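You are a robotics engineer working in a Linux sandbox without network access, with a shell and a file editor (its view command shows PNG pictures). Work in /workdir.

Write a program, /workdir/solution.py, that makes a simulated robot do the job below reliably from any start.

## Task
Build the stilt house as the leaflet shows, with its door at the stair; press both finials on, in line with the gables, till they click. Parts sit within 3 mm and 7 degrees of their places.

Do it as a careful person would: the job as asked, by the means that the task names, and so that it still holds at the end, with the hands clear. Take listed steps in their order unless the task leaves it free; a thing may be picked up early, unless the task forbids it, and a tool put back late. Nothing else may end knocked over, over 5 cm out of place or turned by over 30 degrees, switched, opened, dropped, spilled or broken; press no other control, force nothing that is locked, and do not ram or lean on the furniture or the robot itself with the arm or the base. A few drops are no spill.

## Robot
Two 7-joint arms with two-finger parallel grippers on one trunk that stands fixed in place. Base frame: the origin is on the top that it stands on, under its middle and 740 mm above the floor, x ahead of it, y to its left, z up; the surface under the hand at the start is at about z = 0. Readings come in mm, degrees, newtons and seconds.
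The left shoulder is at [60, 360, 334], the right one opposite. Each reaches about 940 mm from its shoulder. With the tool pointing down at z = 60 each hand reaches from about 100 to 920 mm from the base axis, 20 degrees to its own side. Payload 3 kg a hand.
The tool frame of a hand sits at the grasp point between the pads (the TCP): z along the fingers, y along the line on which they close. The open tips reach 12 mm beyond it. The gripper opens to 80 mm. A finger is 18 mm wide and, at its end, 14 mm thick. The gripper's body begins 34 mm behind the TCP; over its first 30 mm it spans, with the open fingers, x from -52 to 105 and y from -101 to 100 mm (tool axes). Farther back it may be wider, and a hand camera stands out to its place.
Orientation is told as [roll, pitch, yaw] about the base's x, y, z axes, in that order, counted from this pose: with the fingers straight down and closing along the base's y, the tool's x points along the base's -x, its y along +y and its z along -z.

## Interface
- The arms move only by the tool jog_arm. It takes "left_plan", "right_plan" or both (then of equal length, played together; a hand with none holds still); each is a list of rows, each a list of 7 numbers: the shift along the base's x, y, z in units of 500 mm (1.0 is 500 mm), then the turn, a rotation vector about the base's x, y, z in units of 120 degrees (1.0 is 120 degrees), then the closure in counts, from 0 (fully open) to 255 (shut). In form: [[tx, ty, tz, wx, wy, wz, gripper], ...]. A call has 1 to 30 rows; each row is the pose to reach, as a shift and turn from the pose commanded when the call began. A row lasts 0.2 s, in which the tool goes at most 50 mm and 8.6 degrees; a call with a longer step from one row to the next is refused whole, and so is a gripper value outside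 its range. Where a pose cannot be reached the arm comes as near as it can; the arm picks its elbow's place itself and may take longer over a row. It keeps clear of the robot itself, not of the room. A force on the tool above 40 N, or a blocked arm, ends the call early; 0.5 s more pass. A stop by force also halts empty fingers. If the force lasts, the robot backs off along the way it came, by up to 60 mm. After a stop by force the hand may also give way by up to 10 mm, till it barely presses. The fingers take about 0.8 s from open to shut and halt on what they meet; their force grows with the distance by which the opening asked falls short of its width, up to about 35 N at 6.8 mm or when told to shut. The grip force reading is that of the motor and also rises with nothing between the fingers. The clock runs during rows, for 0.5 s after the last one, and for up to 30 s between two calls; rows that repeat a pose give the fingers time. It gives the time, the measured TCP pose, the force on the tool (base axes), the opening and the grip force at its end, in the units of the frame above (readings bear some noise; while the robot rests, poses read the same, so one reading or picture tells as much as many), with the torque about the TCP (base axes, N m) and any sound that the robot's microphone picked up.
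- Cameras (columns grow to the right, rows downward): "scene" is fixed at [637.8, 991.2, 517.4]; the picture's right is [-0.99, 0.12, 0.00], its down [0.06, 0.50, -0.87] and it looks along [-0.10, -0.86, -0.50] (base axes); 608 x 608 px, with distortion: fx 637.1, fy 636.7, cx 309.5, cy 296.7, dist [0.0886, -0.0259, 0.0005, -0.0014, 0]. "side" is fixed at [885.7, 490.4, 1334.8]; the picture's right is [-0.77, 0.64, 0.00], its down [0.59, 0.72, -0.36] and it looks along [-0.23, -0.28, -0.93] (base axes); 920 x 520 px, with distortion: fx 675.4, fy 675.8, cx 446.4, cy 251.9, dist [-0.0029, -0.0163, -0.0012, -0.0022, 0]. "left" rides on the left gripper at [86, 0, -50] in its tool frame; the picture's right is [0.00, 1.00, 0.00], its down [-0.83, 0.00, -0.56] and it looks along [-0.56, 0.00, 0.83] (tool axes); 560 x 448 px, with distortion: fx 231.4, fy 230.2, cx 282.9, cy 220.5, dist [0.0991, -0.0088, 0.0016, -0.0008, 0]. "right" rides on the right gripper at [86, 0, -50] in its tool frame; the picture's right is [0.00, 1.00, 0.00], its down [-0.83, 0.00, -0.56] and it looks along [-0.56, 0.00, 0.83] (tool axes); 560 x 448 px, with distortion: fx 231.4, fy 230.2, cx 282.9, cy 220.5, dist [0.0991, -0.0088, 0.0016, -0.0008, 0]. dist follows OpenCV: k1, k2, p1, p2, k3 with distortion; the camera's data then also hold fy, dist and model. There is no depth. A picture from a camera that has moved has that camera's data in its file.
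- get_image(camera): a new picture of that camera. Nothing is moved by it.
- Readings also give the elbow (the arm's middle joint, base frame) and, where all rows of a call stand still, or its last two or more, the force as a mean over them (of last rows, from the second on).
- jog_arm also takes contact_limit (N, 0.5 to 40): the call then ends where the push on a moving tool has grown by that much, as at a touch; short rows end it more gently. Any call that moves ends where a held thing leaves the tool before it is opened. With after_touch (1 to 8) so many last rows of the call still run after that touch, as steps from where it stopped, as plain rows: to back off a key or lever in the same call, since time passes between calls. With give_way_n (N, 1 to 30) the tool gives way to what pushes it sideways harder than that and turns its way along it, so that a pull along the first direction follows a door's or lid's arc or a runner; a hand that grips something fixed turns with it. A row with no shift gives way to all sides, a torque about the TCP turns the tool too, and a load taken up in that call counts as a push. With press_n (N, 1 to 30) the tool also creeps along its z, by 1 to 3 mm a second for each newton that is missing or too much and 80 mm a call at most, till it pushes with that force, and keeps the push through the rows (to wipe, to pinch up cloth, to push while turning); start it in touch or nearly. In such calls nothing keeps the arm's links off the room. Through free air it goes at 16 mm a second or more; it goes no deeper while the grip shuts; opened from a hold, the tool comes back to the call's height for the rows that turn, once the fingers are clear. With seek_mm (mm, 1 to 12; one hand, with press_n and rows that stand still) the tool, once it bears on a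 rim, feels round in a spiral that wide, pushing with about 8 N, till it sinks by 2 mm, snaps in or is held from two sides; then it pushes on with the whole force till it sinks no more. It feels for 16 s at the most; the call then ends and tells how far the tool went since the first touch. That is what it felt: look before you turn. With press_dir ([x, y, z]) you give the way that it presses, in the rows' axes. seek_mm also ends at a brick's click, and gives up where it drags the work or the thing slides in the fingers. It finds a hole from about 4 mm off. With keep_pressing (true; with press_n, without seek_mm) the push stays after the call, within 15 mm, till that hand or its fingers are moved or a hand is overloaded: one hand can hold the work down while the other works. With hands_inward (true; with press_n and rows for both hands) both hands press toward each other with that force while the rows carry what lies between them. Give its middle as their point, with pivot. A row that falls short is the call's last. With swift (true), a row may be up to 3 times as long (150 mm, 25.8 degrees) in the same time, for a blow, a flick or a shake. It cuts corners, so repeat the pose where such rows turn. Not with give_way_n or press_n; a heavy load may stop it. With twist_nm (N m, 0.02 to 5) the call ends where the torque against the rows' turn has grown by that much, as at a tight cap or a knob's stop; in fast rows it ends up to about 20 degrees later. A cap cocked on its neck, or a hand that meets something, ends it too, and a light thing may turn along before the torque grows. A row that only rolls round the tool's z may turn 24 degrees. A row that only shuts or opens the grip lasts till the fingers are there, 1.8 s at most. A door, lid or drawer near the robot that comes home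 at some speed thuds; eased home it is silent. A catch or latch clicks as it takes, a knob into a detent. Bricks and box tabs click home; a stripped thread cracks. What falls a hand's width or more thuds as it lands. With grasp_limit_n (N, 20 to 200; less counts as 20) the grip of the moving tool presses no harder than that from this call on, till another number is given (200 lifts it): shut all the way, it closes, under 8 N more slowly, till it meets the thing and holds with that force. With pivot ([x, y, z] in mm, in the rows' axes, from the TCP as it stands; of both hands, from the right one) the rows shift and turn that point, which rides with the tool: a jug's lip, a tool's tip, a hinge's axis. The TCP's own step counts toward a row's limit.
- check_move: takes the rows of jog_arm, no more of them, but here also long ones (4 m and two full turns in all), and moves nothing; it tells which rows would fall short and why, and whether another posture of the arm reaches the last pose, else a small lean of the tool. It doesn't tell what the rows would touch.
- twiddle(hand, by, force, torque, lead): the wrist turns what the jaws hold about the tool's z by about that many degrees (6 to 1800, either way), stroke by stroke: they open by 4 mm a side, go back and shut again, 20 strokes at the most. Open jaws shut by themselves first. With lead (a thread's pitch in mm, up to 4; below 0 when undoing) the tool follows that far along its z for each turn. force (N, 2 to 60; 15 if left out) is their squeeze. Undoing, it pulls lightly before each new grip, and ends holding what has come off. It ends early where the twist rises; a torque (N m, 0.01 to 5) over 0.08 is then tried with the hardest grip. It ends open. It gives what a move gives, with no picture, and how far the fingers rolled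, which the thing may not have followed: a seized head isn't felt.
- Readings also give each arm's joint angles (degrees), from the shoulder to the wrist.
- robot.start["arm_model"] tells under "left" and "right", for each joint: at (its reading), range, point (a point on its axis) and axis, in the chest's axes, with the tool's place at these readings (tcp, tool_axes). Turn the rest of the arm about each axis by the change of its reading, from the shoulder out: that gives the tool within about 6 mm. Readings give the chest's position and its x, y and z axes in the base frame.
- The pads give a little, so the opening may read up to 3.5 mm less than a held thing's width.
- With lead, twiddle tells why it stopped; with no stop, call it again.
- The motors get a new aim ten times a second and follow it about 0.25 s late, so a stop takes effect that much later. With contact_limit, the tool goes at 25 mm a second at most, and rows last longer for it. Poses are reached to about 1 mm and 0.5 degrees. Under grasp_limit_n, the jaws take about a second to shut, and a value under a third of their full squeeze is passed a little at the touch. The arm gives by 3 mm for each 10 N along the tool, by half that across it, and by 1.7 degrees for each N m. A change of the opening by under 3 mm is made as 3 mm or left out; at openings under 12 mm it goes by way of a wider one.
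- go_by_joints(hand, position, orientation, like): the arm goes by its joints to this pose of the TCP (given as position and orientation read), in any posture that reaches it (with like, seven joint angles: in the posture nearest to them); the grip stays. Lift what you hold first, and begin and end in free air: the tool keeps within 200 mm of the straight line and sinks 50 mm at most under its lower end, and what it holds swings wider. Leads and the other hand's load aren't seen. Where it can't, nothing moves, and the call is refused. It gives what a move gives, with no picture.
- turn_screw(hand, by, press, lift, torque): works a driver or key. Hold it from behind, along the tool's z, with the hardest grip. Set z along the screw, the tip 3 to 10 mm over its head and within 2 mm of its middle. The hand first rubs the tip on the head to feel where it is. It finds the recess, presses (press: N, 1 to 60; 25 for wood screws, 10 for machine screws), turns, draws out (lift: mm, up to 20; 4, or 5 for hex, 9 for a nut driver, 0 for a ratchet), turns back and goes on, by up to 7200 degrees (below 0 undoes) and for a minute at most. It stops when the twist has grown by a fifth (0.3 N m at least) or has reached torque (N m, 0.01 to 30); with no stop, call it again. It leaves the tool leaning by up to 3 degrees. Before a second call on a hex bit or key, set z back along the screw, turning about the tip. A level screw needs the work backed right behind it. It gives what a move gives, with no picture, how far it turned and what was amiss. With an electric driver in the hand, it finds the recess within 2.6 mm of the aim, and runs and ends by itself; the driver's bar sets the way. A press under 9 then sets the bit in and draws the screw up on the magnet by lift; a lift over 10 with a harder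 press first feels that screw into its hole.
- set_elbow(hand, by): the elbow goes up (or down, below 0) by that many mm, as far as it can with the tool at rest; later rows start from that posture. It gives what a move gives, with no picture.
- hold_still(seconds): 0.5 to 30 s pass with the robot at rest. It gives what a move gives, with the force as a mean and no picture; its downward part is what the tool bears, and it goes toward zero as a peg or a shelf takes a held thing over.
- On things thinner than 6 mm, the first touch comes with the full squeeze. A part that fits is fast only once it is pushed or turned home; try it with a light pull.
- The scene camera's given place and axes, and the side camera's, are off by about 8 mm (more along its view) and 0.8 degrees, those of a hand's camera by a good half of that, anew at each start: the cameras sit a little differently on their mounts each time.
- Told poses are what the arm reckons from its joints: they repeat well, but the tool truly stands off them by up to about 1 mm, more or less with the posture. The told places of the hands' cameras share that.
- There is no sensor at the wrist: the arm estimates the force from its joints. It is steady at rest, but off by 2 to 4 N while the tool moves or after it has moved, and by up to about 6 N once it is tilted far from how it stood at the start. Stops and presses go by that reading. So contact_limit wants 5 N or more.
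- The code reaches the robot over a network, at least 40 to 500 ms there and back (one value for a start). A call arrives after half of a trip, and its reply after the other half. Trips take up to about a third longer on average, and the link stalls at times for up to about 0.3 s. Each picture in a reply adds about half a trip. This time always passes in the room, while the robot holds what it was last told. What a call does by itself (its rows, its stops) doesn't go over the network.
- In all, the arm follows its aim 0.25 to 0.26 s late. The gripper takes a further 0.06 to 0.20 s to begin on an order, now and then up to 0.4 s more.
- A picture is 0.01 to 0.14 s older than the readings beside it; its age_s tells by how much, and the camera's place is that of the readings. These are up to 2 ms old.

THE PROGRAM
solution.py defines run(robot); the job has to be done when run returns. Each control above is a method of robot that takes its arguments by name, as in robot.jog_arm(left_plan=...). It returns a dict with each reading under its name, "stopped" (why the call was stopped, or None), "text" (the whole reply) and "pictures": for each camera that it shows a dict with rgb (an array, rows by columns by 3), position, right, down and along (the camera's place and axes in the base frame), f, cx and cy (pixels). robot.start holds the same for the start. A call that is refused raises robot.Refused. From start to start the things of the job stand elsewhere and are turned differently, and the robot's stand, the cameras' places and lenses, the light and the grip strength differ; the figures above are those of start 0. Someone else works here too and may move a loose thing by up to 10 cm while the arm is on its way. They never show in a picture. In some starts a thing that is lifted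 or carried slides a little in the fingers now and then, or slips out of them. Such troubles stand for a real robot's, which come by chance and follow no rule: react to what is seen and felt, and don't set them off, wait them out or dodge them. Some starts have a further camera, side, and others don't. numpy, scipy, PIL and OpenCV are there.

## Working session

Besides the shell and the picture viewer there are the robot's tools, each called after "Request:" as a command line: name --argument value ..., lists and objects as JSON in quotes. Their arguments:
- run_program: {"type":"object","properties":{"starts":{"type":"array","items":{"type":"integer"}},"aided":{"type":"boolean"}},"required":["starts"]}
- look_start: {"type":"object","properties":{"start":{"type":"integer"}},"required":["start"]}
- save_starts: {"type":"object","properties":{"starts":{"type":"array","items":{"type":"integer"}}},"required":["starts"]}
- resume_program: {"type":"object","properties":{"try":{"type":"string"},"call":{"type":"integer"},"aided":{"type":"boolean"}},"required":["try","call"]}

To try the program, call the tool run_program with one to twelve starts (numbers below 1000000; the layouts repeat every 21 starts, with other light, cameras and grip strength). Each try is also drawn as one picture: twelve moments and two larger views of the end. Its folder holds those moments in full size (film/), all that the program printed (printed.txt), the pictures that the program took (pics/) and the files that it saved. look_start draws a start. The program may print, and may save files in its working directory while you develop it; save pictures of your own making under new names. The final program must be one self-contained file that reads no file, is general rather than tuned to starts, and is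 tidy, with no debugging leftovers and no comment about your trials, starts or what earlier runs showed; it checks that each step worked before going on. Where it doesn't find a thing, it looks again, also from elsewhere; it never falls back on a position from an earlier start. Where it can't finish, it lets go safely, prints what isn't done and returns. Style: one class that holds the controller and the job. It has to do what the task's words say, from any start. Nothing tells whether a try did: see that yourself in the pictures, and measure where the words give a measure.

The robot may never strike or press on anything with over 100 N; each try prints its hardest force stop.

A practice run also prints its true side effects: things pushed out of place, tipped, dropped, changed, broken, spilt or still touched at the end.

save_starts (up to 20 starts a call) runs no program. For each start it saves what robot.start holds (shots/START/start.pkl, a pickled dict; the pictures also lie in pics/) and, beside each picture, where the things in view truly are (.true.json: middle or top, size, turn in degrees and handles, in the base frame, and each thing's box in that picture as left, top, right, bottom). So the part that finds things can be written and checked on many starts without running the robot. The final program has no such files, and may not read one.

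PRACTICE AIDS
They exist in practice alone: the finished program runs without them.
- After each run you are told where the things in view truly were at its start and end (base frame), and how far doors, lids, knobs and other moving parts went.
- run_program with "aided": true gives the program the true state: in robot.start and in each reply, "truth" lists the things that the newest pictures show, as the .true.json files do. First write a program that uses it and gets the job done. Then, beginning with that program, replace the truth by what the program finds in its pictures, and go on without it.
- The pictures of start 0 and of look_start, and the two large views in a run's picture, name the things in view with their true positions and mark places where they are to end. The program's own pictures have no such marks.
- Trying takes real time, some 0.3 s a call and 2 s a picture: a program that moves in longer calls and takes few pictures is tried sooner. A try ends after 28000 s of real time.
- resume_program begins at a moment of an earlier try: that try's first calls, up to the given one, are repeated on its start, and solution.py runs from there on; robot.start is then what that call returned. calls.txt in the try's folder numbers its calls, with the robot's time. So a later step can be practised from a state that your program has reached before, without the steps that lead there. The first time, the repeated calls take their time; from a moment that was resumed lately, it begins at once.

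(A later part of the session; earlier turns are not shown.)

View /workdir/v/a.png

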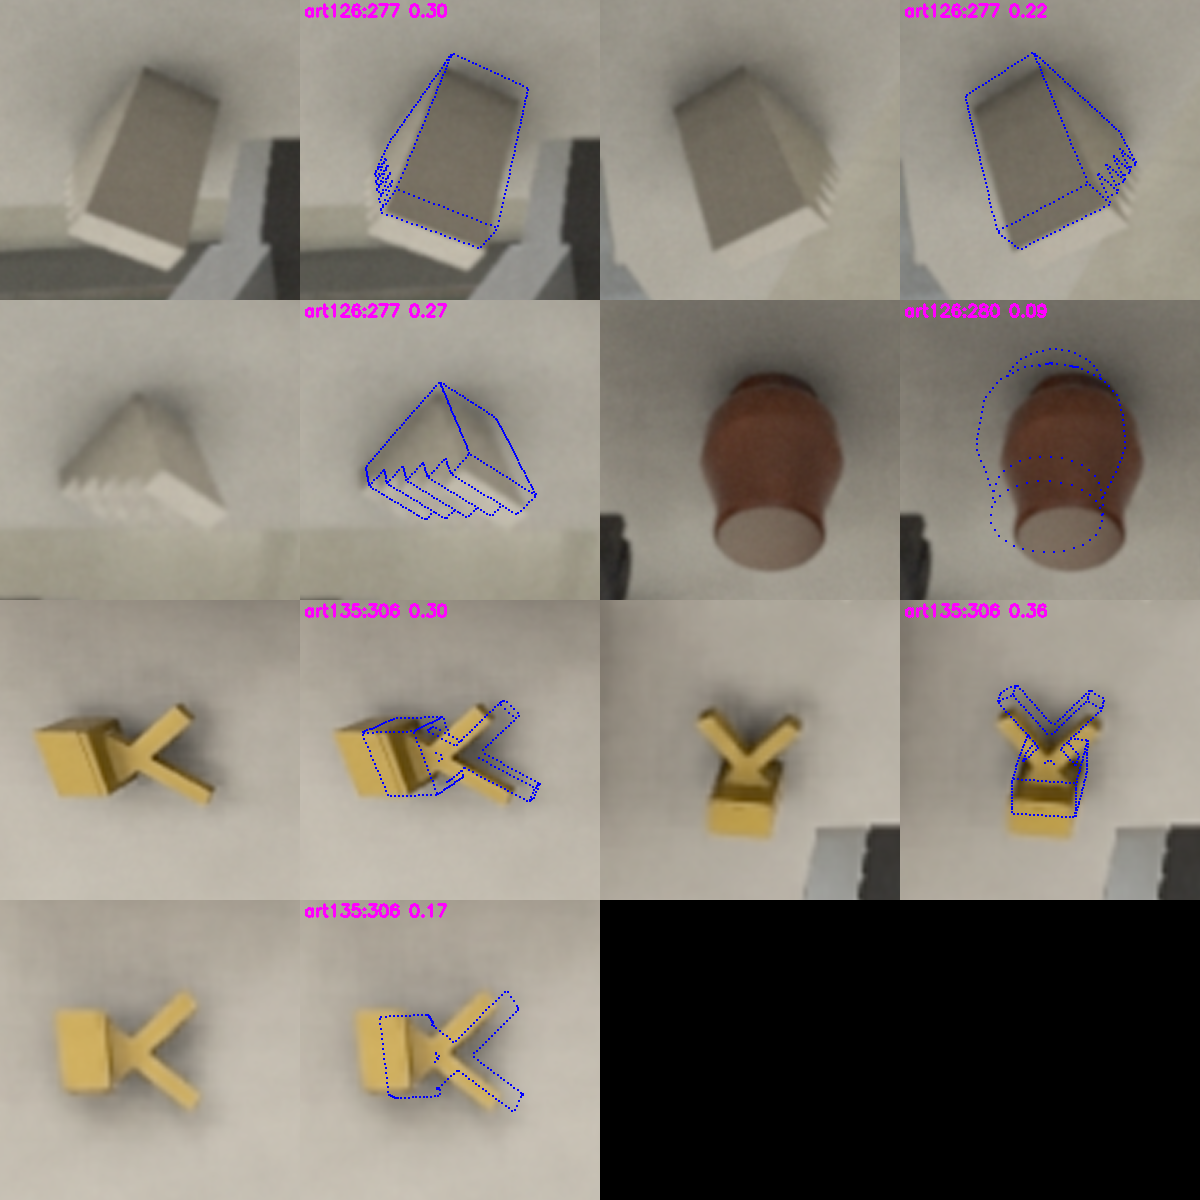

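```bash
cd /workdir; cat src/p5_views.py; cat dev/off.py /tmp/off.py 2>/dev/null | head -60
```

```text
    # ------------------------------------------------------------------ pictures

    def look(self, arm):
        return self.make_view(arm, self.robot.get_image(camera=arm.name)["pictures"][arm.name])

    def make_view(self, arm, picture):
        told = self.pose(picture["position"])
        axes = [picture[name] for name in ("right", "down", "along")]
        told[:3, :3] = Rotation.from_matrix(np.transpose(axes)).as_matrix()
        self.note_camera(arm, told)
        arm.view = Record(arm=arm, told=told, tool=arm.tool, offset=np.eye(4), play=0.0, maps=None,
                          image=cv2.GaussianBlur(picture["rgb"].astype(np.float32), (0, 0), 0.5),
                          focus=np.array([picture["f"], picture["fy"]]), lens=picture["dist"],
                          centre=np.array([picture["cx"], picture["cy"]]),
                          **self.shades(arm, self.other(arm)))
        return arm.view

    def shades(self, arm, other):
        """The robot's own parts that may hide things from an arm's camera."""
        balls = [self.link_balls(arm)[:7], self.link_balls(other), self.feet]
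        hands = [(arm.tool, self.box_planes(self.hand_boxes(arm.opening)[:7])),
                 (other.tool, self.box_planes(self.hand_boxes(other.opening)))]
        return {"balls": np.vstack(balls), "hands": hands}

    def imagined_view(self, arm, other):
        """The view, without its picture, that an arm would have with both arms standing so."""
        return self.changed(arm.view, told=arm.tool @ inv(arm.view.tool) @ arm.view.told,
                            offset=np.eye(4), **self.shades(arm, other))

    def note_camera(self, arm, camera):
        """Takes the tool's pose from that of its camera, which is told more exactly."""
        arm.sightings.append((arm.told, camera))
        system = [np.hstack([tool[:3, :3], np.eye(3)]) for tool, _ in arm.sightings[:10]]
        gaps = [seen[:3, 3] - tool[:3, 3] for tool, seen in arm.sightings[:10]]
        system += [np.diag([0.02] * 3 + [0.5] * 3)]
        gaps += [0.02 * self.CAMERA_PLACE, np.zeros(3)]
        mount = np.linalg.lstsq(np.vstack(system), np.concatenate(gaps), rcond=None)[0][:3]
        arm.bias = camera[:3, 3] - self.carry(arm.told, mount)
        arm.tool = self.moved(arm.told, arm.bias)

    @staticmethod
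    def box_planes(boxes):
        normals = np.vstack([np.eye(3), -np.eye(3)])
        return [np.column_stack([normals, np.concatenate([-high, low])]) for low, high in boxes]

    @staticmethod
    def camera(view):
        return view.told @ view.arm.eye @ view.offset

    @staticmethod
    def project(view, points):
        """Pixels of points in a camera's own frame; far outside for those out of its sight."""
        depth = np.maximum(points[..., 2], 1e-3)
        x, y = points[..., 0] / depth, points[..., 1] / depth
        square = np.minimum(x * x + y * y, 3)
        k1, k2, p1, p2, k3, fx, fy, cx, cy = np.r_[view.lens, view.focus, view.centre].tolist()
        stretch = 1 + square * (k1 + square * (k2 + square * k3)) + 2 * (p2 * x + p1 * y)
        columns = np.where(square < 3, (x * stretch + p2 * square) * fx + cx, -1e4)
        return np.stack([columns, (y * stretch + p1 * square) * fy + cy], axis=-1)

    @staticmethod
    def in_picture(view, pixels, rim=4):
        height, width = view.image.shape[:2]
        x, y = pixels[..., 0], pixels[..., 1]
        return (x > rim) & (y > rim) & (x < width - 1 - rim) & (y < height - 1 - rim)

    @staticmethod
    def ball_entry(balls, origin, ends):
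        """The share of each way from the origin at which it first enters one of the balls."""
        ways, middles = ends - origin, balls[:, :3] - origin
        squares, along = (ways * ways) @ np.ones(3), middles @ ways.T
        room = along ** 2 - np.outer(norm(middles, axis=1) ** 2 - balls[:, 3] ** 2, squares)
        entry = (along - np.sqrt(np.maximum(room, 0))) / squares
        return np.where((room > 0) & (entry > 0), entry, np.inf).min(axis=0)

    def solid_entry(self, pose, solids, origin, ends):
        """The share of each way from the origin at which it first enters one of the solids."""
        ways, origin = ((ends - origin) @ pose[:3, :3]).T, self.carry(inv(pose), origin)
        first = np.full(len(ends), np.inf)
        for planes in solids:
            rates = planes[:, :3] @ ways + 1e-9
            shares = -(planes[:, :3] @ origin + planes[:, 3] + 0.15)[:, None] / rates
            entry = np.where(rates < 0, shares, -np.inf).max(axis=0)
            hit = (entry > 0) & (entry < np.where(rates > 0, shares, np.inf).min(axis=0))
            first = np.where(hit, np.minimum(first, entry), first)
        return first

    def sight(self, view, points, things):
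        """The share of each line of sight to these points that is free; over 1 where all is."""
        origin = self.camera(view)[:3, 3]
        free = self.ball_entry(view.balls, origin, points)
        for pose, solids in view.hands:
            free = np.minimum(free, self.solid_entry(pose, solids, origin, points))
        return np.minimum(free, self.free_share(origin, points, things))

    def free_share(self, origin, points, things):
        """The share of each way from the origin to a point at which it first enters a thing."""
        free = np.full(len(points), np.inf)
        for thing in things:
            ball = np.append(self.middle(thing), thing.shape.radius)
            near = self.ball_entry(ball[None], origin, points) < 1
            near |= norm(ball[:3] - origin) < ball[3]
            if near.any():
                entry = self.solid_entry(thing.pose, thing.shape.planes, origin, points[near])
                free[near] = np.minimum(free[near], entry)
        return free

    def middle(self, thing):
        return self.carry(thing.pose, thing.shape.middle)

    def travelled(self, thing, start):
        """How far any corner of a thing is from where it was at an earlier pose."""
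        return norm(self.carry(thing.pose, thing.shape.corners) - self.carry(start, thing.shape.corners), axis=1).max()

    def lowest(self, thing):
        return self.carry(thing.pose, thing.shape.corners)[:, 2].min()

    # ------------------------------------------------------------------ laying shapes over edges

    @staticmethod
    def facing(points, normals, origins):
        """About the cosine between each normal and the way from its point to each origin."""
        distances = norm(origins - points.mean(axis=0), axis=-1, keepdims=True)
        return (origins @ normals.T - (points * normals).sum(axis=1)) / distances

    def shown(self, edges, origins):
        """Which edges show from these places: outlines, sharp creases and painted lines."""
        first, second = (self.facing(edges[:, :3], edges[:, k:k + 3], origins) for k in (6, 9))
        bend = (edges[:, 6:9] * edges[:, 9:]).sum(axis=1)
        marked = (bend < 0.8) | (bend > 0.9999)
        return ((first > 0) != (second > 0)) | (marked & (np.minimum(first, second) > 0.1))

    def visible_edges(self, view, thing, others):
        """Edge points of a thing in the camera's frame, with pixels, normals and weights."""
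        seen, edges = inv(self.camera(view)) @ thing.pose, thing.shape.edges
        edges = edges[self.shown(edges, inv(seen)[:3, 3])]
        edges = edges[self.in_picture(view, self.project(view, self.carry(seen, edges[:, :3])))]
        edges = edges[self.sight(view, self.carry(thing.pose, edges[:, :3]), others) > 1]
        points = self.carry(seen, edges[:, :3])
        pixels = self.project(view, points)
        along = self.project(view, points + 0.1 * edges[:, 3:6] @ seen[:3, :3].T) - pixels
        weights = np.minimum(norm(along, axis=1) * 10 * thing.shape.step / 2, 1)
        return points, pixels, self.unit(along)[:, ::-1] * (-1, 1), weights

    @staticmethod
    def nearest_edge(view, pixels, normals, reach):
        """How far along each normal the picture's nearest good edge lies, and its strength."""
        steps = np.arange(-reach - 1, reach + 1.01, 0.5)
        profile = 0
        for aside in (-1, 0, 1):
            places = pixels + aside * normals[:, ::-1] * (1, -1)
            places = (places[:, None] + normals[:, None] * steps[:, None]).astype(np.float32)
            profile = profile + cv2.remap(view.image, places, None, cv2.INTER_CUBIC,
                                          borderMode=cv2.BORDER_REPLICATE) / 3
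        slope = norm(profile[:, 2:] - profile[:, :-2], axis=2)
        before, here, after, steps = slope[:, :-2], slope[:, 1:-1], slope[:, 2:], steps[2:-2]
        merit = here * ((here >= after) & (here > before)) * np.exp(-1.4 * (steps / reach) ** 2)
        best = np.arange(len(merit)), merit.argmax(axis=1)
        curve = np.minimum((before - 2 * here + after)[best], -1e-6)
        found = merit[best] > 0
        return (steps[best[1]] + 0.25 * (before - after)[best] / curve) * found, here[best] * found

    def edge_equations(self, view, thing, pivot, others, reach):
        """How edge pixels move with a thing and with the camera, how far they should, how surely."""
        points, pixels, normals, weights = self.visible_edges(view, thing, others)
        if len(points) < 5:
            return None
        gaps, strengths = self.nearest_edge(view, pixels, normals, reach)
        weights *= np.clip((strengths - 3) / 15, 0, 1) / (1 + (gaps / (0.3 * reach)) ** 2) ** 2
        rates = np.column_stack([((self.project(view, points + 0.01 * axis) - pixels)
                                  * normals).sum(axis=1) * 100 for axis in np.eye(3)])
        camera = self.camera(view)
        outer = rates @ camera[:3, :3].T
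        levers = self.carry(camera, points) - pivot
        return (np.hstack([outer, np.radians(np.cross(levers, outer))]),
                -np.hstack([rates, np.radians(np.cross(points, rates))]),
                gaps, weights / (0.4 + 0.15 * reach) ** 2)

    def fit(self, views, groups, reaches=(4, 3, 2, 1.5, 1.5), eyes=()):
        """Moves groups of things until their edges lie on those of the pictures.

        Each group comes with its spread, by which it may well be off. Each view may move by about
        its play, and the cameras of the arms in eyes may move on their mounts.
        """
        things = [thing for group, _ in groups for thing in group]
        others = things + self.without(self.things, things)
        spreads = [spread for _, spread in groups] + [self.spread((6, 6, 12), 1.5)] * len(eyes)
        spreads += [self.spread(view.play, view.play / 6) for view in views]
        starts = [[thing.pose for thing in group] for group, _ in groups]
        mounts = [arm.eye for arm in eyes]
        values = np.array([np.zeros(6)] * (len(groups) + len(eyes))
                          + [np.linalg.pinv(spread) @ np.r_[self.difference(np.eye(4), view.offset)]
                             for view, spread in zip(views, spreads[-len(views):])])
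        for reach in reaches:
            system, pull = np.eye(values.size), -values.ravel()
            for slot, view in enumerate(views, len(groups) + len(eyes)):
                slots = [slot] + [k for k, arm in enumerate(eyes, len(groups)) if arm is view.arm]
                for index, (group, _) in enumerate(groups):
                    for by_group, by_camera, gaps, weights in filter(None, (
                            self.edge_equations(view, thing, group[0].pose[:3, 3], others, reach)
                            for thing in group)):
                        rows = np.hstack([by_group @ spreads[index]]
                                         + [by_camera @ spreads[k] for k in slots])
                        columns = np.concatenate([6 * k + np.arange(6) for k in [index] + slots])
                        system[np.ix_(columns, columns)] += rows.T @ (rows * weights[:, None])
                        pull[columns] += rows.T @ (weights * gaps)
            values += np.linalg.solve(system, pull).reshape(-1, 6)
            changes = iter(np.split(spread @ value, 2) for spread, value in zip(spreads, values))
            for (group, _), poses in zip(groups, starts):
                motion = self.moved(poses[0], *next(changes)) @ inv(poses[0])
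                for thing, pose in zip(group, poses):
                    thing.pose = motion @ pose
            for arm, mount in zip(eyes, mounts):
                arm.eye = mount @ self.pose(*next(changes))
            for view in views:
                view.offset = self.pose(*next(changes))

    @staticmethod
    def spread(shifts, turns, axes=np.eye(4)):
        """Likely shifts and turns along and about a pose's axes, as the columns of a matrix."""
        sizes = np.concatenate([np.broadcast_to(shifts, 3), np.broadcast_to(turns, 3)])
        return np.kron(np.eye(2), axes[:3, :3]) * sizes

    @staticmethod
    def without(things, left_out):
        return [thing for thing in things if not any(thing is each for each in left_out)]

    @staticmethod
    def changed(record, **changes):
        """A copy of a record with some fields changed, for trying things out."""
        return Record(**{**vars(record), **changes})

    def make_thing(self, kind, pose):
        return Record(kind=kind, shape=self.shapes[kind], pose=pose, seat=None, astray=False)

"""offline harness"""
import sys,glob,pickle,time,numpy as np,cv2
sys.path.insert(0,'/workdir/dev')
from mos import mosaic
from types import SimpleNamespace as NS
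from numpy.linalg import inv,norm
np.set_printoptions(precision=2,suppress=True,linewidth=200)
def build():
    src=''.join(open(f).read() for f in sorted(glob.glob(__import__('os').environ.get('SRC','/workdir/src')+'/p*.py')))
    open('/tmp/sol_off.py','w').write(src)
    g={'__name__':'sol'}; exec(compile(src,'/tmp/sol_off.py','exec'),g); return g['StiltHouseBuilder']
B=build()
KIND={'garden board':'board','house floor':'floor','tiled stair':'stair','model jar':'jar','house roof':'roof','crossed finial':'finial'}
def true_thing(b,t):
    k=KIND.get(t['name'],t['name']); c=np.array(t['centre'],float); T=b.spun(t['yaw'])
    if k=='finial': T=T@b.pose(turn=(0,90,0))
    if k=='leaflet': T=T@b.spun(-90)
    sh=b.shapes[k]; T[:3,3]=c-T[:3,:3]@sh.middle
    if k in('board','floor','stair','jar','roof','leaflet'): T[2,3]=0
    return b.make_thing(k,T)
def setarms(b,l):
    for h,a in b.arms.items():
        for k,v in l['arms'][h].items(): setattr(a,k,v)
        a.tool=b.moved(a.told,a.bias)
def survey(f):
    d=pickle.load(open(f,'rb')); b=B(NS(start=d['start'])); V=[]; th={}
    for l in d['log']:
        setarms(b,l); v=b.make_view(b.arms[l['hand']],l['pic']); v.tag=l['tag']; V.append(v)
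        for t in l['truth']: th[(t['name'],tuple(t['centre']))]=t
    return b,V,[true_thing(b,t) for t in th.values()],list(th.values())
SURV=sorted(glob.glob('/workdir/runs/00[78]*/survey.pkl'))
def draw(b,v,things,scale=1,crop=None,size=300,pad=15,dots=True):
    P=[b.visible_edges(v,t,list(things)+b.without(b.things,things))[1] for t in things]; uv=np.vstack(P+[np.zeros((0,2))])
    if crop is not None and len(crop):
        q=np.vstack([b.project(v,b.carry(inv(b.camera(v))@t.pose,t.shape.corners)) for t in crop]).clip(0,560)
        c=(q.min(0)+q.max(0))/2; s=size/((q.max(0)-q.min(0)).max()+2*pad); M=np.array([[s,0,size/2-s*c[0]],[0,s,size/2-s*c[1]]]); sz=(size,size)
    else: M=np.array([[scale,0,0],[0,scale,0.]]); sz=(int(560*scale),int(448*scale))
    im=cv2.warpAffine(v.image,M,sz,flags=cv2.INTER_CUBIC).clip(0,255); im=(255*(im/255)**0.8).astype(np.uint8)
    if dots:
        for u in uv@M[:,:2].T+M[:,2]:
            x,y=int(round(u[0])),int(round(u[1]))
            if 0<=x<sz[0] and 0<=y<sz[1]: im[y:y+1+(M[0,0]>2),x:x+1+(M[0,0]>2)]=(0,0,255)
    return im
def cal_survey(f):
    b,V,T,raw=survey(f); e=pickle.load(open('/workdir/dev/eyes.pkl','rb'))[f]
    for h,a in b.arms.items(): a.eye=e[h]
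    return b,V,T
def ortho(b,v,T,xr,yr,s=2,grid=20):
    xs=np.arange(xr[0],xr[1],1/s); ys=np.arange(yr[1],yr[0],-1/s); X,Y=np.meshgrid(xs,ys)
    uv=b.project(v,b.carry(inv(b.camera(v))@T,np.stack([X,Y,0*X],-1))).astype(np.float32)
    im=cv2.remap(v.image,uv,None,cv2.INTER_CUBIC).clip(0,255).astype(np.uint8)
    if grid:
        for x in range(int(np.ceil(xr[0]/grid)*grid),xr[1],grid):
            for y in range(int(np.ceil(yr[0]/grid)*grid),yr[1],grid):
                cv2.circle(im,(int((x-xr[0])*s),int((yr[1]-y)*s)),1 if (x%100 or y%100) else 3,(0,0,255) if x and y else (255,0,255),-1)
    return im
def err(b,t,T):
    sym={'stilt':4,'floor':2,'roof':2,'gable':2,'window wall':2,'door wall':2,'finial':2,'jar':36}.get(t.kind,1); best=None
    for o in T:
        if o.kind==t.kind:
```

```bash
cd /workdir/dev; cat > /tmp/t.py <<'E'
import sys; sys.path.insert(0,'/workdir/dev')
from rp import *
run,R,SN=records('032_start126')
for s in SN:
    if s[2]['call'] in (280,257):
        b,V,T=snap(R,s); print(s[1],s[2]['call'],[v.call for v in V],[round(b.merit(T[0],[v]),2) for v in V],b.middle(T[0]),b.difference(np.eye(4),b.arms['left'].eye), V[0].lens, R[V[0].call][2]['pictures']['left']['dist'], V[0].centre)
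E
python /tmp/t.py; grep eyes ../runs/032_start126/log.txt; sed -n 1,400p ../src/p6_search.py | sed -n '1,135p'
```

```text
pre search_about 257 [257] [np.float64(0.48)] [621.67 571.15  16.35] (array([ 3.23, -2.66, -0.19]), array([ 0.24, -0.5 ,  0.49])) [ 0.1  -0.01  0.   -0.    0.  ] [ 0.1  -0.01  0.   -0.    0.  ] [282.9 220.5]
search_about 257 [257] [np.float64(0.57)] [622.95 571.04  15.77] (array([ 3.23, -2.66, -0.19]), array([ 0.24, -0.5 ,  0.49])) [ 0.1  -0.01  0.   -0.    0.  ] [ 0.1  -0.01  0.   -0.    0.  ] [282.9 220.5]
pre search_about 257 [257] [np.float64(0.3)] [623.33 570.97  16.35] (array([ 3.23, -2.66, -0.19]), array([ 0.24, -0.5 ,  0.49])) [ 0.1  -0.01  0.   -0.    0.  ] [ 0.1  -0.01  0.   -0.    0.  ] [282.9 220.5]
search_about 257 [257] [np.float64(0.57)] [623.02 571.04  15.75] (array([ 3.23, -2.66, -0.19]), array([ 0.24, -0.5 ,  0.49])) [ 0.1  -0.01  0.   -0.    0.  ] [ 0.1  -0.01  0.   -0.    0.  ] [282.9 220.5]
pre search_about 257 [257] [np.float64(0.11)] [617.13 570.92  16.35] (array([ 3.23, -2.66, -0.19]), array([ 0.24, -0.5 ,  0.49])) [ 0.1  -0.01  0.   -0.    0.  ] [ 0.1  -0.01  0.   -0.    0.  ] [282.9 220.5]
search_about 257 [257] [np.float64(0.13)] [617.04 571.19  16.58] (array([ 3.23, -2.66, -0.19]), array([ 0.24, -0.5 ,  0.49])) [ 0.1  -0.01  0.   -0.    0.  ] [ 0.1  -0.01  0.   -0.    0.  ] [282.9 220.5]
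pre search_about 257 [257] [np.float64(0.11)] [628.51 574.27  16.35] (array([ 3.23, -2.66, -0.19]), array([ 0.24, -0.5 ,  0.49])) [ 0.1  -0.01  0.   -0.    0.  ] [ 0.1  -0.01  0.   -0.    0.  ] [282.9 220.5]
search_about 257 [257] [np.float64(0.17)] [627.04 573.04  16.43] (array([ 3.23, -2.66, -0.19]), array([ 0.24, -0.5 ,  0.49])) [ 0.1  -0.01  0.   -0.    0.  ] [ 0.1  -0.01  0.   -0.    0.  ] [282.9 220.5]
pre search_about 280 [280] [np.float64(0.34)] [603.04 555.26  16.65] (array([ 3.23, -2.66, -0.19]), array([ 0.24, -0.5 ,  0.49])) [ 0.1  -0.01  0.   -0.    0.  ] [ 0.1  -0.01  0.   -0.    0.  ] [282.9 220.5]
search_about 280 [280] [np.float64(0.51)] [603.81 555.69  16.17] (array([ 3.23, -2.66, -0.19]), array([ 0.24, -0.5 ,  0.49])) [ 0.1  -0.01  0.   -0.    0.  ] [ 0.1  -0.01  0.   -0.    0.  ] [282.9 220.5]
pre search_about 280 [280] [np.float64(0.3)] [602.12 555.89  16.65] (array([ 3.23, -2.66, -0.19]), array([ 0.24, -0.5 ,  0.49])) [ 0.1  -0.01  0.   -0.    0.  ] [ 0.1  -0.01  0.   -0.    0.  ] [282.9 220.5]
search_about 280 [280] [np.float64(0.51)] [603.55 555.75  16.27] (array([ 3.23, -2.66, -0.19]), array([ 0.24, -0.5 ,  0.49])) [ 0.1  -0.01  0.   -0.    0.  ] [ 0.1  -0.01  0.   -0.    0.  ] [282.9 220.5]
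pre search_about 280 [280] [np.float64(0.18)] [607.94 554.03  16.65] (array([ 3.23, -2.66, -0.19]), array([ 0.24, -0.5 ,  0.49])) [ 0.1  -0.01  0.   -0.    0.  ] [ 0.1  -0.01  0.   -0.    0.  ] [282.9 220.5]
search_about 280 [280] [np.float64(0.21)] [606.97 554.27  16.59] (array([ 3.23, -2.66, -0.19]), array([ 0.24, -0.5 ,  0.49])) [ 0.1  -0.01  0.   -0.    0.  ] [ 0.1  -0.01  0.   -0.    0.  ] [282.9 220.5]
pre search_about 280 [280] [np.float64(0.08)] [596.4  552.78  16.65] (array([ 3.23, -2.66, -0.19]), array([ 0.24, -0.5 ,  0.49])) [ 0.1  -0.01  0.   -0.    0.  ] [ 0.1  -0.01  0.   -0.    0.  ] [282.9 220.5]
search_about 280 [280] [np.float64(0.09)] [596.7  552.62  16.67] (array([ 3.23, -2.66, -0.19]), array([ 0.24, -0.5 ,  0.49])) [ 0.1  -0.01  0.   -0.    0.  ] [ 0.1  -0.01  0.   -0.    0.  ] [282.9 220.5]
eyes [ 3.2 -2.7 -0.2] [ 0.2 -0.5  0.5] [-0.6  0.6  3.5] [-0.2  0.   0.7]
    # ------------------------------------------------------------------ finding things

    def balance_white(self, view):
        """Takes the colour that the table has in a camera as its white."""
        grid = np.mgrid[250:700:12, -400:650:12, 0:1].reshape(3, -1).T.astype(float)
        pixels = self.project(view, self.carry(inv(self.camera(view)), grid))
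        x, y = pixels[self.in_picture(view, pixels)].astype(int).T
        colours = view.image[y, x] + 1
        view.arm.white = np.median(colours / colours[:, 1:2], axis=0).astype(np.float32)

    def maps(self, view):
        """Where a picture has each colour, and edges in eight directions; coarse and fine."""
        if view.maps is None:
            if view.arm.white is None:
                self.balance_white(view)
            hue, saturation, value = cv2.split(
                cv2.cvtColor(view.image / view.arm.white, cv2.COLOR_RGB2HSV))
            hue, brightness = (hue + 60) % 360 - 60, value / np.percentile(value, 80)
            tints = [(low <= hue) & (hue <= high) & (pale <= saturation) & (saturation <= deep)
                     & (brightness <= most) for low, high, pale, deep, most in self.TINTS.values()]
            green_light = uniform_filter(np.float32(tints[self.COLOURS.index("green")]), 71) > 0.08
            tints[self.COLOURS.index("grey")] |= green_light & (saturation < 0.24)
            smooth = cv2.GaussianBlur(view.image, (0, 0), 0.7) * 150 / np.median(value)
            down, right = np.gradient(smooth, axis=(0, 1))
            slopes = np.array([norm(right * np.sin(angle) - down * np.cos(angle), axis=2)
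                               for angle in np.arange(8, dtype=np.float32) * np.pi / 8])
            edges = np.clip((slopes - 0.7 * np.roll(slopes, 4, axis=0) - 2) / 7, 0, 1)
            view.tints, view.relief = np.array(tints), edges.max(axis=0) > 0.5
            tints = np.array(tints, np.float32)
            view.maps = [(np.uint8(255 * uniform_filter(tints, (1, size, size)).clip(0, 1)),
                          np.uint8(255 * uniform_filter(maximum_filter(edges, (1, size - 2, size - 2)),
                                                        (1, size, size)).clip(0, 1)))
                         for size in (7, 3)]
        return view.maps

    def rays(self, view, pixels):
        """The directions of pixels in the base frame, one unit deep."""
        flat = (pixels - view.centre) / view.focus
        flat = cv2.undistortPoints(flat[:, None], np.eye(3), view.lens)[:, 0]
        return np.column_stack([flat, np.ones(len(flat))]) @ self.camera(view)[:3, :3].T

    def depths(self, view, things):
        """A coarse map of the depth at which the robot or a known thing is seen."""
        height, width = view.image.shape[:2]
        grid = np.mgrid[:height:self.DEPTH_GRID, :width:self.DEPTH_GRID] + self.DEPTH_GRID / 2
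        ends = self.camera(view)[:3, 3] + 2000 * self.rays(view, grid.reshape(2, -1).T[:, ::-1])
        return 2000 * self.sight(view, ends, things).reshape(grid.shape[1:])

    def guesses(self, shape, rests, view, count):
        """Poses that bring some spot of a shape onto some unexplained pixel of its colour."""
        self.maps(view)
        colour = self.COLOURS.index(shape.colour)
        alike = [thing for thing in self.things if shape.colour == "grey"
                 or colour in thing.shape.colours or thing.kind in ("leaflet", "roof", "gable")]
        free = ~maximum_filter(np.isfinite(self.depths(view, alike)), 3)
        cue = view.tints[colour] & (view.relief if shape.colour == "grey" else True)
        y, x = np.nonzero(cue)
        pixels = np.column_stack([x, y])[free[y // self.DEPTH_GRID, x // self.DEPTH_GRID]]
        if len(pixels) < 5:
            return np.zeros((0, 4, 4))
        rays = self.rays(view, self.random.choice(pixels, count).astype(float))
        poses = self.pose(turn=np.outer(self.random.uniform(0, 360, count), (0, 0, 1)))
        poses = poses @ self.random.choice(rests, count)
        spots = self.random.choice(shape.skin[shape.colours == colour, :3], count)
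        spots = np.einsum("nij,nj->ni", poses[:, :3, :3], spots) + poses[:, :3, 3]
        origin = self.camera(view)[:3, 3]
        lengths = (spots[:, 2] - origin[2]) / rays[:, 2]
        poses[:, :3, 3] += origin + rays * lengths[:, None] - spots
        return poses[lengths > 0]

    def sample(self, view, depths, seen, points):
        """Pixel columns and rows of a shape's points at many poses, and which of them are in sight."""
        points = (seen[:, :3, :3] @ points.T + seen[:, :3, 3:]).transpose(0, 2, 1)
        pixels = self.project(view, points)
        inside = self.in_picture(view, pixels)
        x, y = (np.round(pixels[..., k] * inside).astype(int) for k in (0, 1))
        inside &= depths[y // self.DEPTH_GRID, x // self.DEPTH_GRID] > points[..., 2] - 4
        return x, y, inside, points

    def scores(self, shape, poses, views, depths, level):
        """How well the colours and the edges of the pictures suit a shape at each of many poses."""
        skin, colours = np.float32(shape.skin[:60 + 60 * level]), shape.colours[:60 + 60 * level]
        edges = np.float32(shape.edges[:100 + 250 * level])
        groups = (colours[:, None] == np.unique(colours)).astype(float)
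        tint, tinted, edge, edged = 0, 0, 0, 0
        for view, depth in zip(views, depths):
            tint_map, edge_map = self.maps(view)[level]
            seen = np.float32(inv(self.camera(view)) @ poses)
            origins = inv(seen)[:, :3, 3]
            x, y, inside, _ = self.sample(view, depth, seen, skin[:, :3])
            inside &= self.facing(skin[:, :3], skin[:, 3:], origins) > 0.2
            tint += (tint_map[colours, y, x] * inside) @ groups / 255
            tinted += inside @ groups
            x, y, inside, points = self.sample(view, depth, seen, edges[:, :3])
            inside &= self.shown(edges, origins)
            along = seen[:, :3, :3] @ edges[:, 3:6].T
            right, down = (along[:, k] * points[..., 2] - along[:, 2] * points[..., k] for k in (0, 1))
            direction = np.round(np.arctan2(down, right) * 8 / np.pi).astype(int)
            edge += (edge_map[direction % 8, y, x] * inside).sum(axis=1) / 255
            edged += inside.sum(axis=1)
        return (tint / (tinted + 2)).mean(axis=1) ** (1 / (1 + level)) * edge / (edged + 0.08 * len(edges))

    def alike(self, shape, pose, poses):
        """Which of the poses are about the same as the first."""
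        shifts = norm((poses - pose)[:, :3] @ np.append(shape.middle, 1), axis=1)
        return (shifts < 4 + 0.08 * shape.radius) & (norm((poses - pose)[:, :3, :3], axis=(1, 2)) < 0.7)

    def best_poses(self, shape, poses, scores, count):
        best, scores = [], scores.copy()
        while len(best) < count and scores.max() > 0:
            best.append(poses[scores.argmax()])
            scores[self.alike(shape, best[-1], poses)] = 0
        return np.array(best).reshape(-1, 4, 4)

    def narrow_down(self, shape, poses, views, things, spread, brood=40):
        """The few best of many poses, after trying others about them within a shrinking spread."""
        depths = [self.depths(view, things) for view in views]
        for level, count, scale in ((0, 30, 1), (0, 20, 0.6), (0, 12, 0.35), (1, 8, 0.17), (1, 4, 0)):
            if len(poses):
                scores = np.concatenate([self.scores(shape, part, views, depths, level)
                                         for part in np.array_split(poses, len(poses) // 500 + 1)])
                poses = self.best_poses(shape, poses, scores, count)
            if len(poses) and scale:
                middles = np.repeat(poses @ self.pose(shape.middle), brood, axis=0)
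                poses = np.vstack([poses, self.scattered(middles, spread * scale) @ self.pose(-shape.middle)])
        return poses

    def scattered(self, poses, spread):
        changes = self.random.normal(size=(len(poses), 6)) @ spread.T
        return self.moved(poses, changes[:, :3], changes[:, 3:])

    def merit(self, thing, views):
        """How well a thing's edges and colours show where it is taken to be, from 0 to 1."""
        others = [thing] + self.without(self.things, [thing])
        shape, hits, total, matches, counts = thing.shape, 0, 10, 0, 0
```

```bash
cd /workdir/dev; cat > t12.py <<'E'
"""t12.py cp|seed: which steps are open for the next seat"""
from fake2 import *
def report(b):
    seat=b.open_seats()[0]; th=b.candidates(seat)[0]; goals=b.goals(seat); d=lambda p:p and f'{p.arm.name[0]} c{p.cost:.0f} w{p.grasp.width} {b.lean(p.pick.low.tool,(0,0,-1)):.0f}/{b.lean(p.place.low.tool,(0,0,-1)):.0f}'
    print(th.kind,b.middle(th),'up',np.round(th.pose[2,:3],2).tolist(),'astray',th.astray,'table',b.table,'spots',b.free_spots(th))
    print([(t.kind,b.middle(t)) for t in b.things if b.is_loose(t)])
    T=lambda n,f:(t0:=time.time(),print(' ',n,f(),f'{time.time()-t0:.1f}s'))
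    T('move',lambda:d(b.plan_move(th,goals))); T('pick',lambda:d(b.plan_move(th,[th.pose]))); T('pass',lambda:bool(b.plan_pass(th,goals))); T('regrip',lambda:d(b.plan_regrip(th,goals)))
    T('to first rest',lambda:d(b.plan_aside(th,b.first_rests(th.kind)[0]))); T('as is',lambda:d(b.plan_aside(th,th.pose)))
    for spot in b.free_spots(th):
        P=b.lying_poses(th,spot,b.first_rests(th.kind)[0]); L=[]; known={}
        for p in P:
            a=b.plan_move(th,[p])
            with b.supposing([th],p): c=b.plan_move(th,goals,None,np.inf,known)
            L.append(f"{a.cost if a else -1:.0f}>{c.cost if c else -1:.0f}")
        print(' ',spot,*L); T('  pass there',lambda:bool(b.plan_pass(th,P)))
if __name__=='__main__':
    kinds=__import__('os').environ.get('KINDS','stilt,window wall,door wall,gable,gable').split(',')
    for a in sys.argv[1:]:
        if a.isdigit(): b=fallen(int(a),kinds)
        else: b=rp.from_cp(f'/workdir/runs/{a}.pkl'); b.things+=b.missing; b.missing=[]
        report(b)
E
export OMP_NUM_THREADS=1 OPENBLAS_NUM_THREADS=1; (python t12.py 032_start135/cp_306 > /tmp/a.txt 2>&1 &  python t12.py 032_start126/cp_277 032_start126/cp_302 > /tmp/b.txt 2>&1; wait); cat /tmp/a.txt /tmp/b.txt
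```

```text
stair [558. 500.  27.] up [0.0, -1.0, 0.0] astray True table (array([  73., -269.]), array([701., 514.])) spots [array([630., 420.]), array([630., 330.]), array([ 330., -210.])]
[('finial', array([557., 497.,   8.])), ('stair', array([558., 500.,  27.])), ('roof', array([401., 414.,  45.])), ('finial', array([518., 400.,   8.]))]
  move None 0.0s
  pick None 0.0s
  pass False 0.3s
  regrip None 0.0s
  to first rest None 0.0s
  as is None 0.0s
  [630. 420.] -1>110 -1>110 -1>109 -1>83 -1>83 -1>82 -1>81 -1>81 -1>-1 -1>80 -1>80 -1>111
    pass there False 0.0s
  [630. 330.] -1>110 -1>110 -1>109 -1>83 -1>83 -1>82 -1>81 -1>81 -1>-1 -1>80 -1>157 -1>111
    pass there False 0.0s
  [ 330. -210.] -1>141 -1>113 -1>117 -1>116 -1>114 -1>114 -1>114 -1>202 -1>203 -1>243 -1>219 -1>142
    pass there False 0.0s
jar [603. 555.  17.] up [0.01, -0.01, -1.0] astray True table (array([  86., -271.]), array([734., 586.])) spots [array([540., 480.]), array([600., 420.]), array([480., 540.])]
[('finial', array([425., 436.,   8.])), ('finial', array([315., 353.,   8.])), ('roof', array([446., 315.,  45.])), ('jar', array([603., 555.,  17.])), ('stair', array([703., 481.,  29.]))]
  move None 0.4s
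  pick l c0 w29 1/1 0.0s
  pass False 22.3s
  regrip None 0.0s
  to first rest None 0.0s
  as is l c0 w29 1/1 0.1s
  [540. 480.] -1>32 -1>32 -1>32 -1>32 -1>32 -1>32 -1>32 -1>32 -1>32 -1>32 -1>32 -1>32
    pass there False 24.7s
  [600. 420.] -1>32 -1>32 -1>32 -1>32 -1>32 -1>32 -1>32 -1>32 -1>32 -1>32 -1>32 -1>32
    pass there False 22.8s
  [480. 540.] -1>32 -1>32 -1>32 -1>32 -1>32 -1>32 -1>32 -1>32 -1>32 -1>32 -1>32 -1>32
    pass there False 22.7s
jar [538. 480.  17.] up [0.01, 0.0, -1.0] astray True table (array([  86., -271.]), array([734., 586.])) spots [array([540., 480.]), array([600., 420.]), array([480., 540.])]
[('finial', array([315., 353.,   8.])), ('stair', array([703., 481.,  29.])), ('jar', array([538., 480.,  17.])), ('finial', array([425., 436.,   8.])), ('roof', array([446., 315.,  45.]))]
  move None 0.3s
  pick l c0 w29 1/1 0.0s
  pass False 21.0s
  regrip None 0.0s
  to first rest None 0.0s
  as is l c0 w29 1/1 0.1s
  [540. 480.] -1>32 -1>32 -1>32 -1>32 -1>32 -1>32 -1>32 -1>32 -1>32 -1>32 -1>32 -1>32
    pass there False 16.2s
  [600. 420.] -1>32 -1>32 -1>32 -1>32 -1>32 -1>32 -1>32 -1>32 -1>32 -1>32 -1>32 -1>32
    pass there False 15.5s
  [480. 540.] -1>32 -1>32 -1>32 -1>32 -1>32 -1>32 -1>32 -1>32 -1>32 -1>32 -1>32 -1>32
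    pass there False 16.6s
```

```bash
cd /workdir/dev; cat ed.py
python - <<'E'
from ed import *
sub('p90','''        Parts that others have been built upon cannot have left their seats.
        """
        for thing in things:
            if thing.seat and not self.has_headroom(thing, thing.pose):
                continue
            if sum(''','''        Parts that others have been built upon cannot have left their seats. A loose part
        cannot be where another one has come to lie.
        """
        for thing in things:
            if thing.seat and not self.has_headroom(thing, thing.pose):
                continue
            if self.is_loose(thing) and any(self.clash(thing, other) for other in self.things
                                            if other.astray and other is not thing):
                self.miss(thing)
            elif sum(''')
sub('p90','''    def check_things(self, things, views):''','''    def clash(self, one, other):
        """Whether two parts reach well into each other."""
        return any(self.depth_in(planes, self.carry(inv(outer.pose) @ inner.pose, inner.shape.cloud.T)).max() > 4
                   for inner, outer in ((one, other), (other, one)) for planes in outer.shape.planes)

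    def check_things(self, things, views):''')
sub('p92','''    def clear_neighbour(self''','''    def plan_tumble(self, thing):
        """A move that lays a part on one of its sides if it is upside down, or None."""
        sides = self.pose(turn=[(-90, 0, 0), (0, 90, 0), (0, -90, 0), (90, 0, 0)])
        plans = (self.plan_aside(thing, side) for side in sides if thing.pose[2, 2] < -0.5)
        return next(filter(None, plans), None)

    def clear_neighbour(self''')
sub('p92','''        elif holder:
            self.set_down(holder)
''','''        elif plan := self.plan_tumble(thing):
            self.lay_aside(thing, plan)
            self.lose(thing, "had to be laid on its side")
        elif holder:
            self.set_down(holder)
''')
E
cat > corpus.sh <<'E'
#!/bin/bash
# corpus.sh "kinds" first last out
cd /workdir/dev; export OMP_NUM_THREADS=1 OPENBLAS_NUM_THREADS=1 KINDS="$1"
seq $2 $3 | xargs -P2 -n1 timeout 400 python fake2.py > $4 2>&1
E
chmod +x corpus.sh; sed -i "s/head=' '.join(f'{t.kind\[:6\]} {b.middle(t)}' for t in stray)/head=' '.join(f'{t.kind[:6]} {b.middle(t)} up{np.round(t.pose[2,:3],1).tolist()}' for t in stray)/; s/ and 'PASS' not in l)\[:150\]/)[:170]/" fake2.py
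export OMP_NUM_THREADS=1; python fake2.py 032_start126/cp_277; timeout 480 ./corpus.sh jar,stair,roof,floor,finial 1000 1100 /tmp/c1.txt; grep -c ' ok ' /tmp/c1.txt; grep -v ' ok ' /tmp/c1.txt | cut -c1-220
```

```text
def sub(f,a,b):
    import glob
    f=glob.glob(f'/workdir/src/{f}*')[0] if '/' not in f else f
    s=open(f).read(); assert s.count(a)==1,(f,a,s.count(a)); open(f,'w').write(s.replace(a,b))
def method(f,name,new):
    """replaces a whole method (or deletes it)"""
    import glob,re
    f=glob.glob(f'/workdir/src/{f}*')[0]; s=open(f).read()
    m=re.search(r'(    @staticmethod\n)?    def '+name+r'\(.*?(?=\n    (def |@|# ---)|\n\ndef |\Z)',s,re.S); assert m,name
    new=new.strip('\n'); open(f,'w').write(s[:m.start()]+(new+'\n'+s[m.end():] if new else s[m.end()+1:]))
032_start126/cp_277 jar [603. 555.  17.] up[0.0, -0.0, -1.0] FAIL the jar cannot be gripped 123s jar l 1/1 c0; jar l 1/1 c0; jar l 1/1 c0
65
1002 floor [690. 363.  60.] up[-0.2, -1.0, -0.2] FAIL the floor cannot be gripped 0s 
1004 floor [629. 283.  17.] up[0.0, -0.5, -0.8] FAIL the floor cannot be gripped 0s 
1003 stair [597. 274.  16.] up[-1.0, 0.0, -0.0] FAIL there is no room for the stair 7s stai l 20/20 c78; PASS l w57>32 leans 58/58
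1009 floor [650. 206.  17.] up[0.0, -0.5, -0.8] FAIL the floor cannot be gripped 0s 
1010 floor [518. 240.  43.] up[-0.3, -0.3, -0.9] FAIL the floor cannot be gripped 0s 
1008 stair [696. 300.  16.] up[-1.0, -0.0, 0.0] FAIL there is no room for the stair 7s stai l 20/20 c73; PASS l w54>32 leans 53/53
1012 floor [676.  46.  30.] up[0.3, -0.4, -0.9] FAIL the floor cannot be gripped 0s 
1016 floor [500. 353.  72.] up[-0.2, -0.2, -1.0] FAIL the floor cannot be gripped 0s 
1025 floor [598. 158.  36.] up[-0.1, -0.6, -0.8] FAIL the floor cannot be gripped 0s 
1026 floor [554. 189.  17.] up[0.0, -0.5, -0.8] FAIL the floor cannot be gripped 0s 
1027 floor [418. 246.  26.] up[0.0, -0.4, -0.9] FAIL the floor cannot be gripped 0s 
1034 floor [539.  73.  56.] up[-0.4, -0.4, -0.8] FAIL the floor cannot be gripped 0s 
1040 stair [388. 260.   9.] up[0.0, 0.7, -0.7] FAIL the stair cannot be gripped 2s 
1042 floor [541. 303.  20.] up[0.1, -0.4, -0.9] FAIL the floor cannot be gripped 0s 
1043 floor [641. 263.  19.] up[-0.0, 0.2, -1.0] FAIL the floor cannot be gripped 0s 
1045 floor [634. 358.  17.] up[0.0, -0.5, -0.8] FAIL the floor cannot be gripped 0s 
1046 jar [586. 136.  32.] up[-0.8, -0.5, 0.3] FAIL the jar cannot be gripped 5s 
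1035 jar [548. 370.  14.] up[-0.9, 0.2, 0.3] FAIL the jar cannot be gripped 40s fini l 10/10 c16; NEIGH; stai l 0/0 c2; NEIGH; jar l 8/8 c19 g6; jar l 5/5 c8; jar l 5/5 c8
1048 floor [527. 229.  31.] up[-0.0, 0.8, -0.6] FAIL the floor cannot be gripped 0s 
1050 stair [682. 342.  16.] up[-1.0, 0.0, 0.0] FAIL there is no room for the stair 8s stai l 20/20 c75; PASS l w54>32 leans 53/53
1052 floor [465. 495.  17.] up[-0.0, -0.5, -0.8] FAIL the floor cannot be gripped 0s 
1051 jar [403. 348.  22.] up[-0.8, -0.2, 0.5] FAIL the jar cannot be gripped 40s fini l 10/10 c15; NEIGH; stai l 0/0 c1; NEIGH; stai l 0/0 c0; NEIGH; stai l 0/0 c0; NEIGH; stai l 0/0 c0; NEIGH; stai l 0/0 c0; NEIGH; stai
1056 floor [584. 358.  18.] up[-0.0, 0.4, -0.9] FAIL the floor cannot be gripped 0s 
1059 floor [547. 299.  17.] up[-0.0, -0.5, -0.8] FAIL the floor cannot be gripped 0s 
1062 finial [488. 129.  32.] up[0.6, -0.0, -0.8] FAIL the finial cannot be gripped 8s 
1057 finial [414. 218.  10.] up[-0.0, 1.0, 0.1] FAIL the finial cannot be gripped 107s fini l 20/70 c96; fini l 0/0 c1
1067 jar [591. 210.  14.] up[-0.9, -0.2, 0.3] FAIL the jar cannot be gripped 3s 
1068 jar [412. 228.  14.] up[-0.9, -0.2, 0.3] FAIL the jar cannot be gripped 4s 
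1071 floor [630. 154.  31.] up[0.0, -0.8, -0.6] FAIL the floor cannot be gripped 0s 
1072 floor [562. 112.  67.] up[-0.2, -0.1, -1.0] FAIL the floor cannot be gripped 0s 
1064 finial [515.  98.  10.] up[0.0, 1.0, 0.1] FAIL the finial cannot be gripped 78s fini l 40/50 c91; fini l 0/0 c5
1077 floor [606. 516.  17.] up[0.0, 0.5, -0.8] FAIL the floor cannot be gripped 0s 
1080 floor [526. 276.  17.] up[0.0, -0.5, -0.8] FAIL the floor cannot be gripped 0s 
1086 floor [605. 499.  17.] up[0.0, -0.5, -0.8] FAIL the floor cannot be gripped 0s 
1091 floor [671. 241.  18.] up[-0.0, 0.0, -1.0] FAIL the floor cannot be gripped 0s 
1094 floor [511. 382.  22.] up[-0.1, 0.4, -0.9] FAIL the floor cannot be gripped 0s 
```

```bash
cd /workdir/dev; export OMP_NUM_THREADS=1 OPENBLAS_NUM_THREADS=1 KINDS=jar,stair,roof,floor,finial; sed -i 's/        print(a,.headroom.*/        print(a,"headroom",b.has_headroom(th,th.pose))/' top.py; python top.py 1046 1035 1051 1067 1068 1040 1062 1057 1064 1003 | tr '\n' ';'; cat t8.py; cat > /tmp/t.py <<'E'
import sys; sys.path.insert(0,'/workdir/dev')
from fake2 import *
b=fallen(1003,'jar,stair,roof,floor,finial'.split(',')); log=[]; faked(b,log); b.width=0
seat=b.open_seats()[0]
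for k in range(2):
    th=b.candidates(seat)[0]; goals=b.goals(seat); p=b.plan_pass(th,goals); print(k,p.first.arm.name,p.second.cost,b.lean(p.second.place.low.tool,(0,0,-1))); b.pass_on(th,p)
print(log, b.holder(th).name, b.holder(th).width, b.plan_move(th,goals) is not None)
arm=b.holder(th); print(np.round(arm.grasp@p.second.grasp.tool,2))
try: b.fill(seat)
except RuntimeError as e: print(e)
print(log)
E
python /tmp/t.py
```

```text
1046 headroom True;1035 headroom True;1051 headroom True;1067 headroom True;1068 headroom True;1040 headroom True;1062 headroom True;1057 headroom True;1064 headroom True;1003 headroom True;"""why a lying part cannot be picked"""
from fake2 import *
import collections
def why(b,th):
    print(th.kind,b.middle(th),'normal',th.pose[:3,1].round(2).tolist(),'lowest %.1f'%b.lowest(th),'headroom',b.has_headroom(th,th.pose))
    C=collections.Counter(); things=b.standing(th)
    for g in b.grasps(th.shape):
        tool=th.pose@g.tool; lean=b.lean(tool,(0,0,-1))
        if lean>65: continue
        key=(g.width,)
        if b.least(b.hand_boxes(10),tool,2)<=-1: C[key+('table0',)]+=1; continue
        c,o=b.room_at(th,th.pose,g,(4,7,10),False)
        if not o:
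            gaps=[(min(b.hand_gap(b.over(tool,h),g.width+8,[t],10) for h in (0,12,30,60)),t.kind) for t in things]
            m=min(gaps); C[key+('table' if m[0]==0 and max(gaps)[0]==0 else m[1] if m[0]<2 else 'own',)]+=1; continue
        ok=[bool(b.access(a,th,th.pose,g,o)) for a in b.arms.values()]
        C[key+('OK' if any(ok) else 'no access' if any(b.stance(a,tool) for a in b.arms.values()) else 'no stance',)]+=1
    print('  ',sorted(C.items()))
def load(a):
    kinds=__import__('os').environ.get('KINDS','stilt,window wall,door wall,gable,gable').split(',')
    if a.isdigit(): return fallen(int(a),kinds)
    b=rp.from_cp(f'/workdir/runs/{a}.pkl'); b.things+=b.missing; b.missing=[]; return b
if __name__=='__main__':
  for a in sys.argv[1:]:
    b=load(a); th=[t for t in b.things if t.astray and not t.seat][0]; why(b,th)
0 left 97.03432953492688 39.99999999999997
1 left 97.03432953492688 39.99999999999997
['stai l 20/20 c78', 'PASS l w57>32 leans 58/58'] right 32 True
[[ 1. -0.  0. -0.]
 [ 0.  1. -0.  0.]
 [ 0.  0.  1.  0.]
 [ 0.  0.  0.  1.]]
the right hand finds no way
['stai l 20/20 c78', 'PASS l w57>32 leans 58/58']
```

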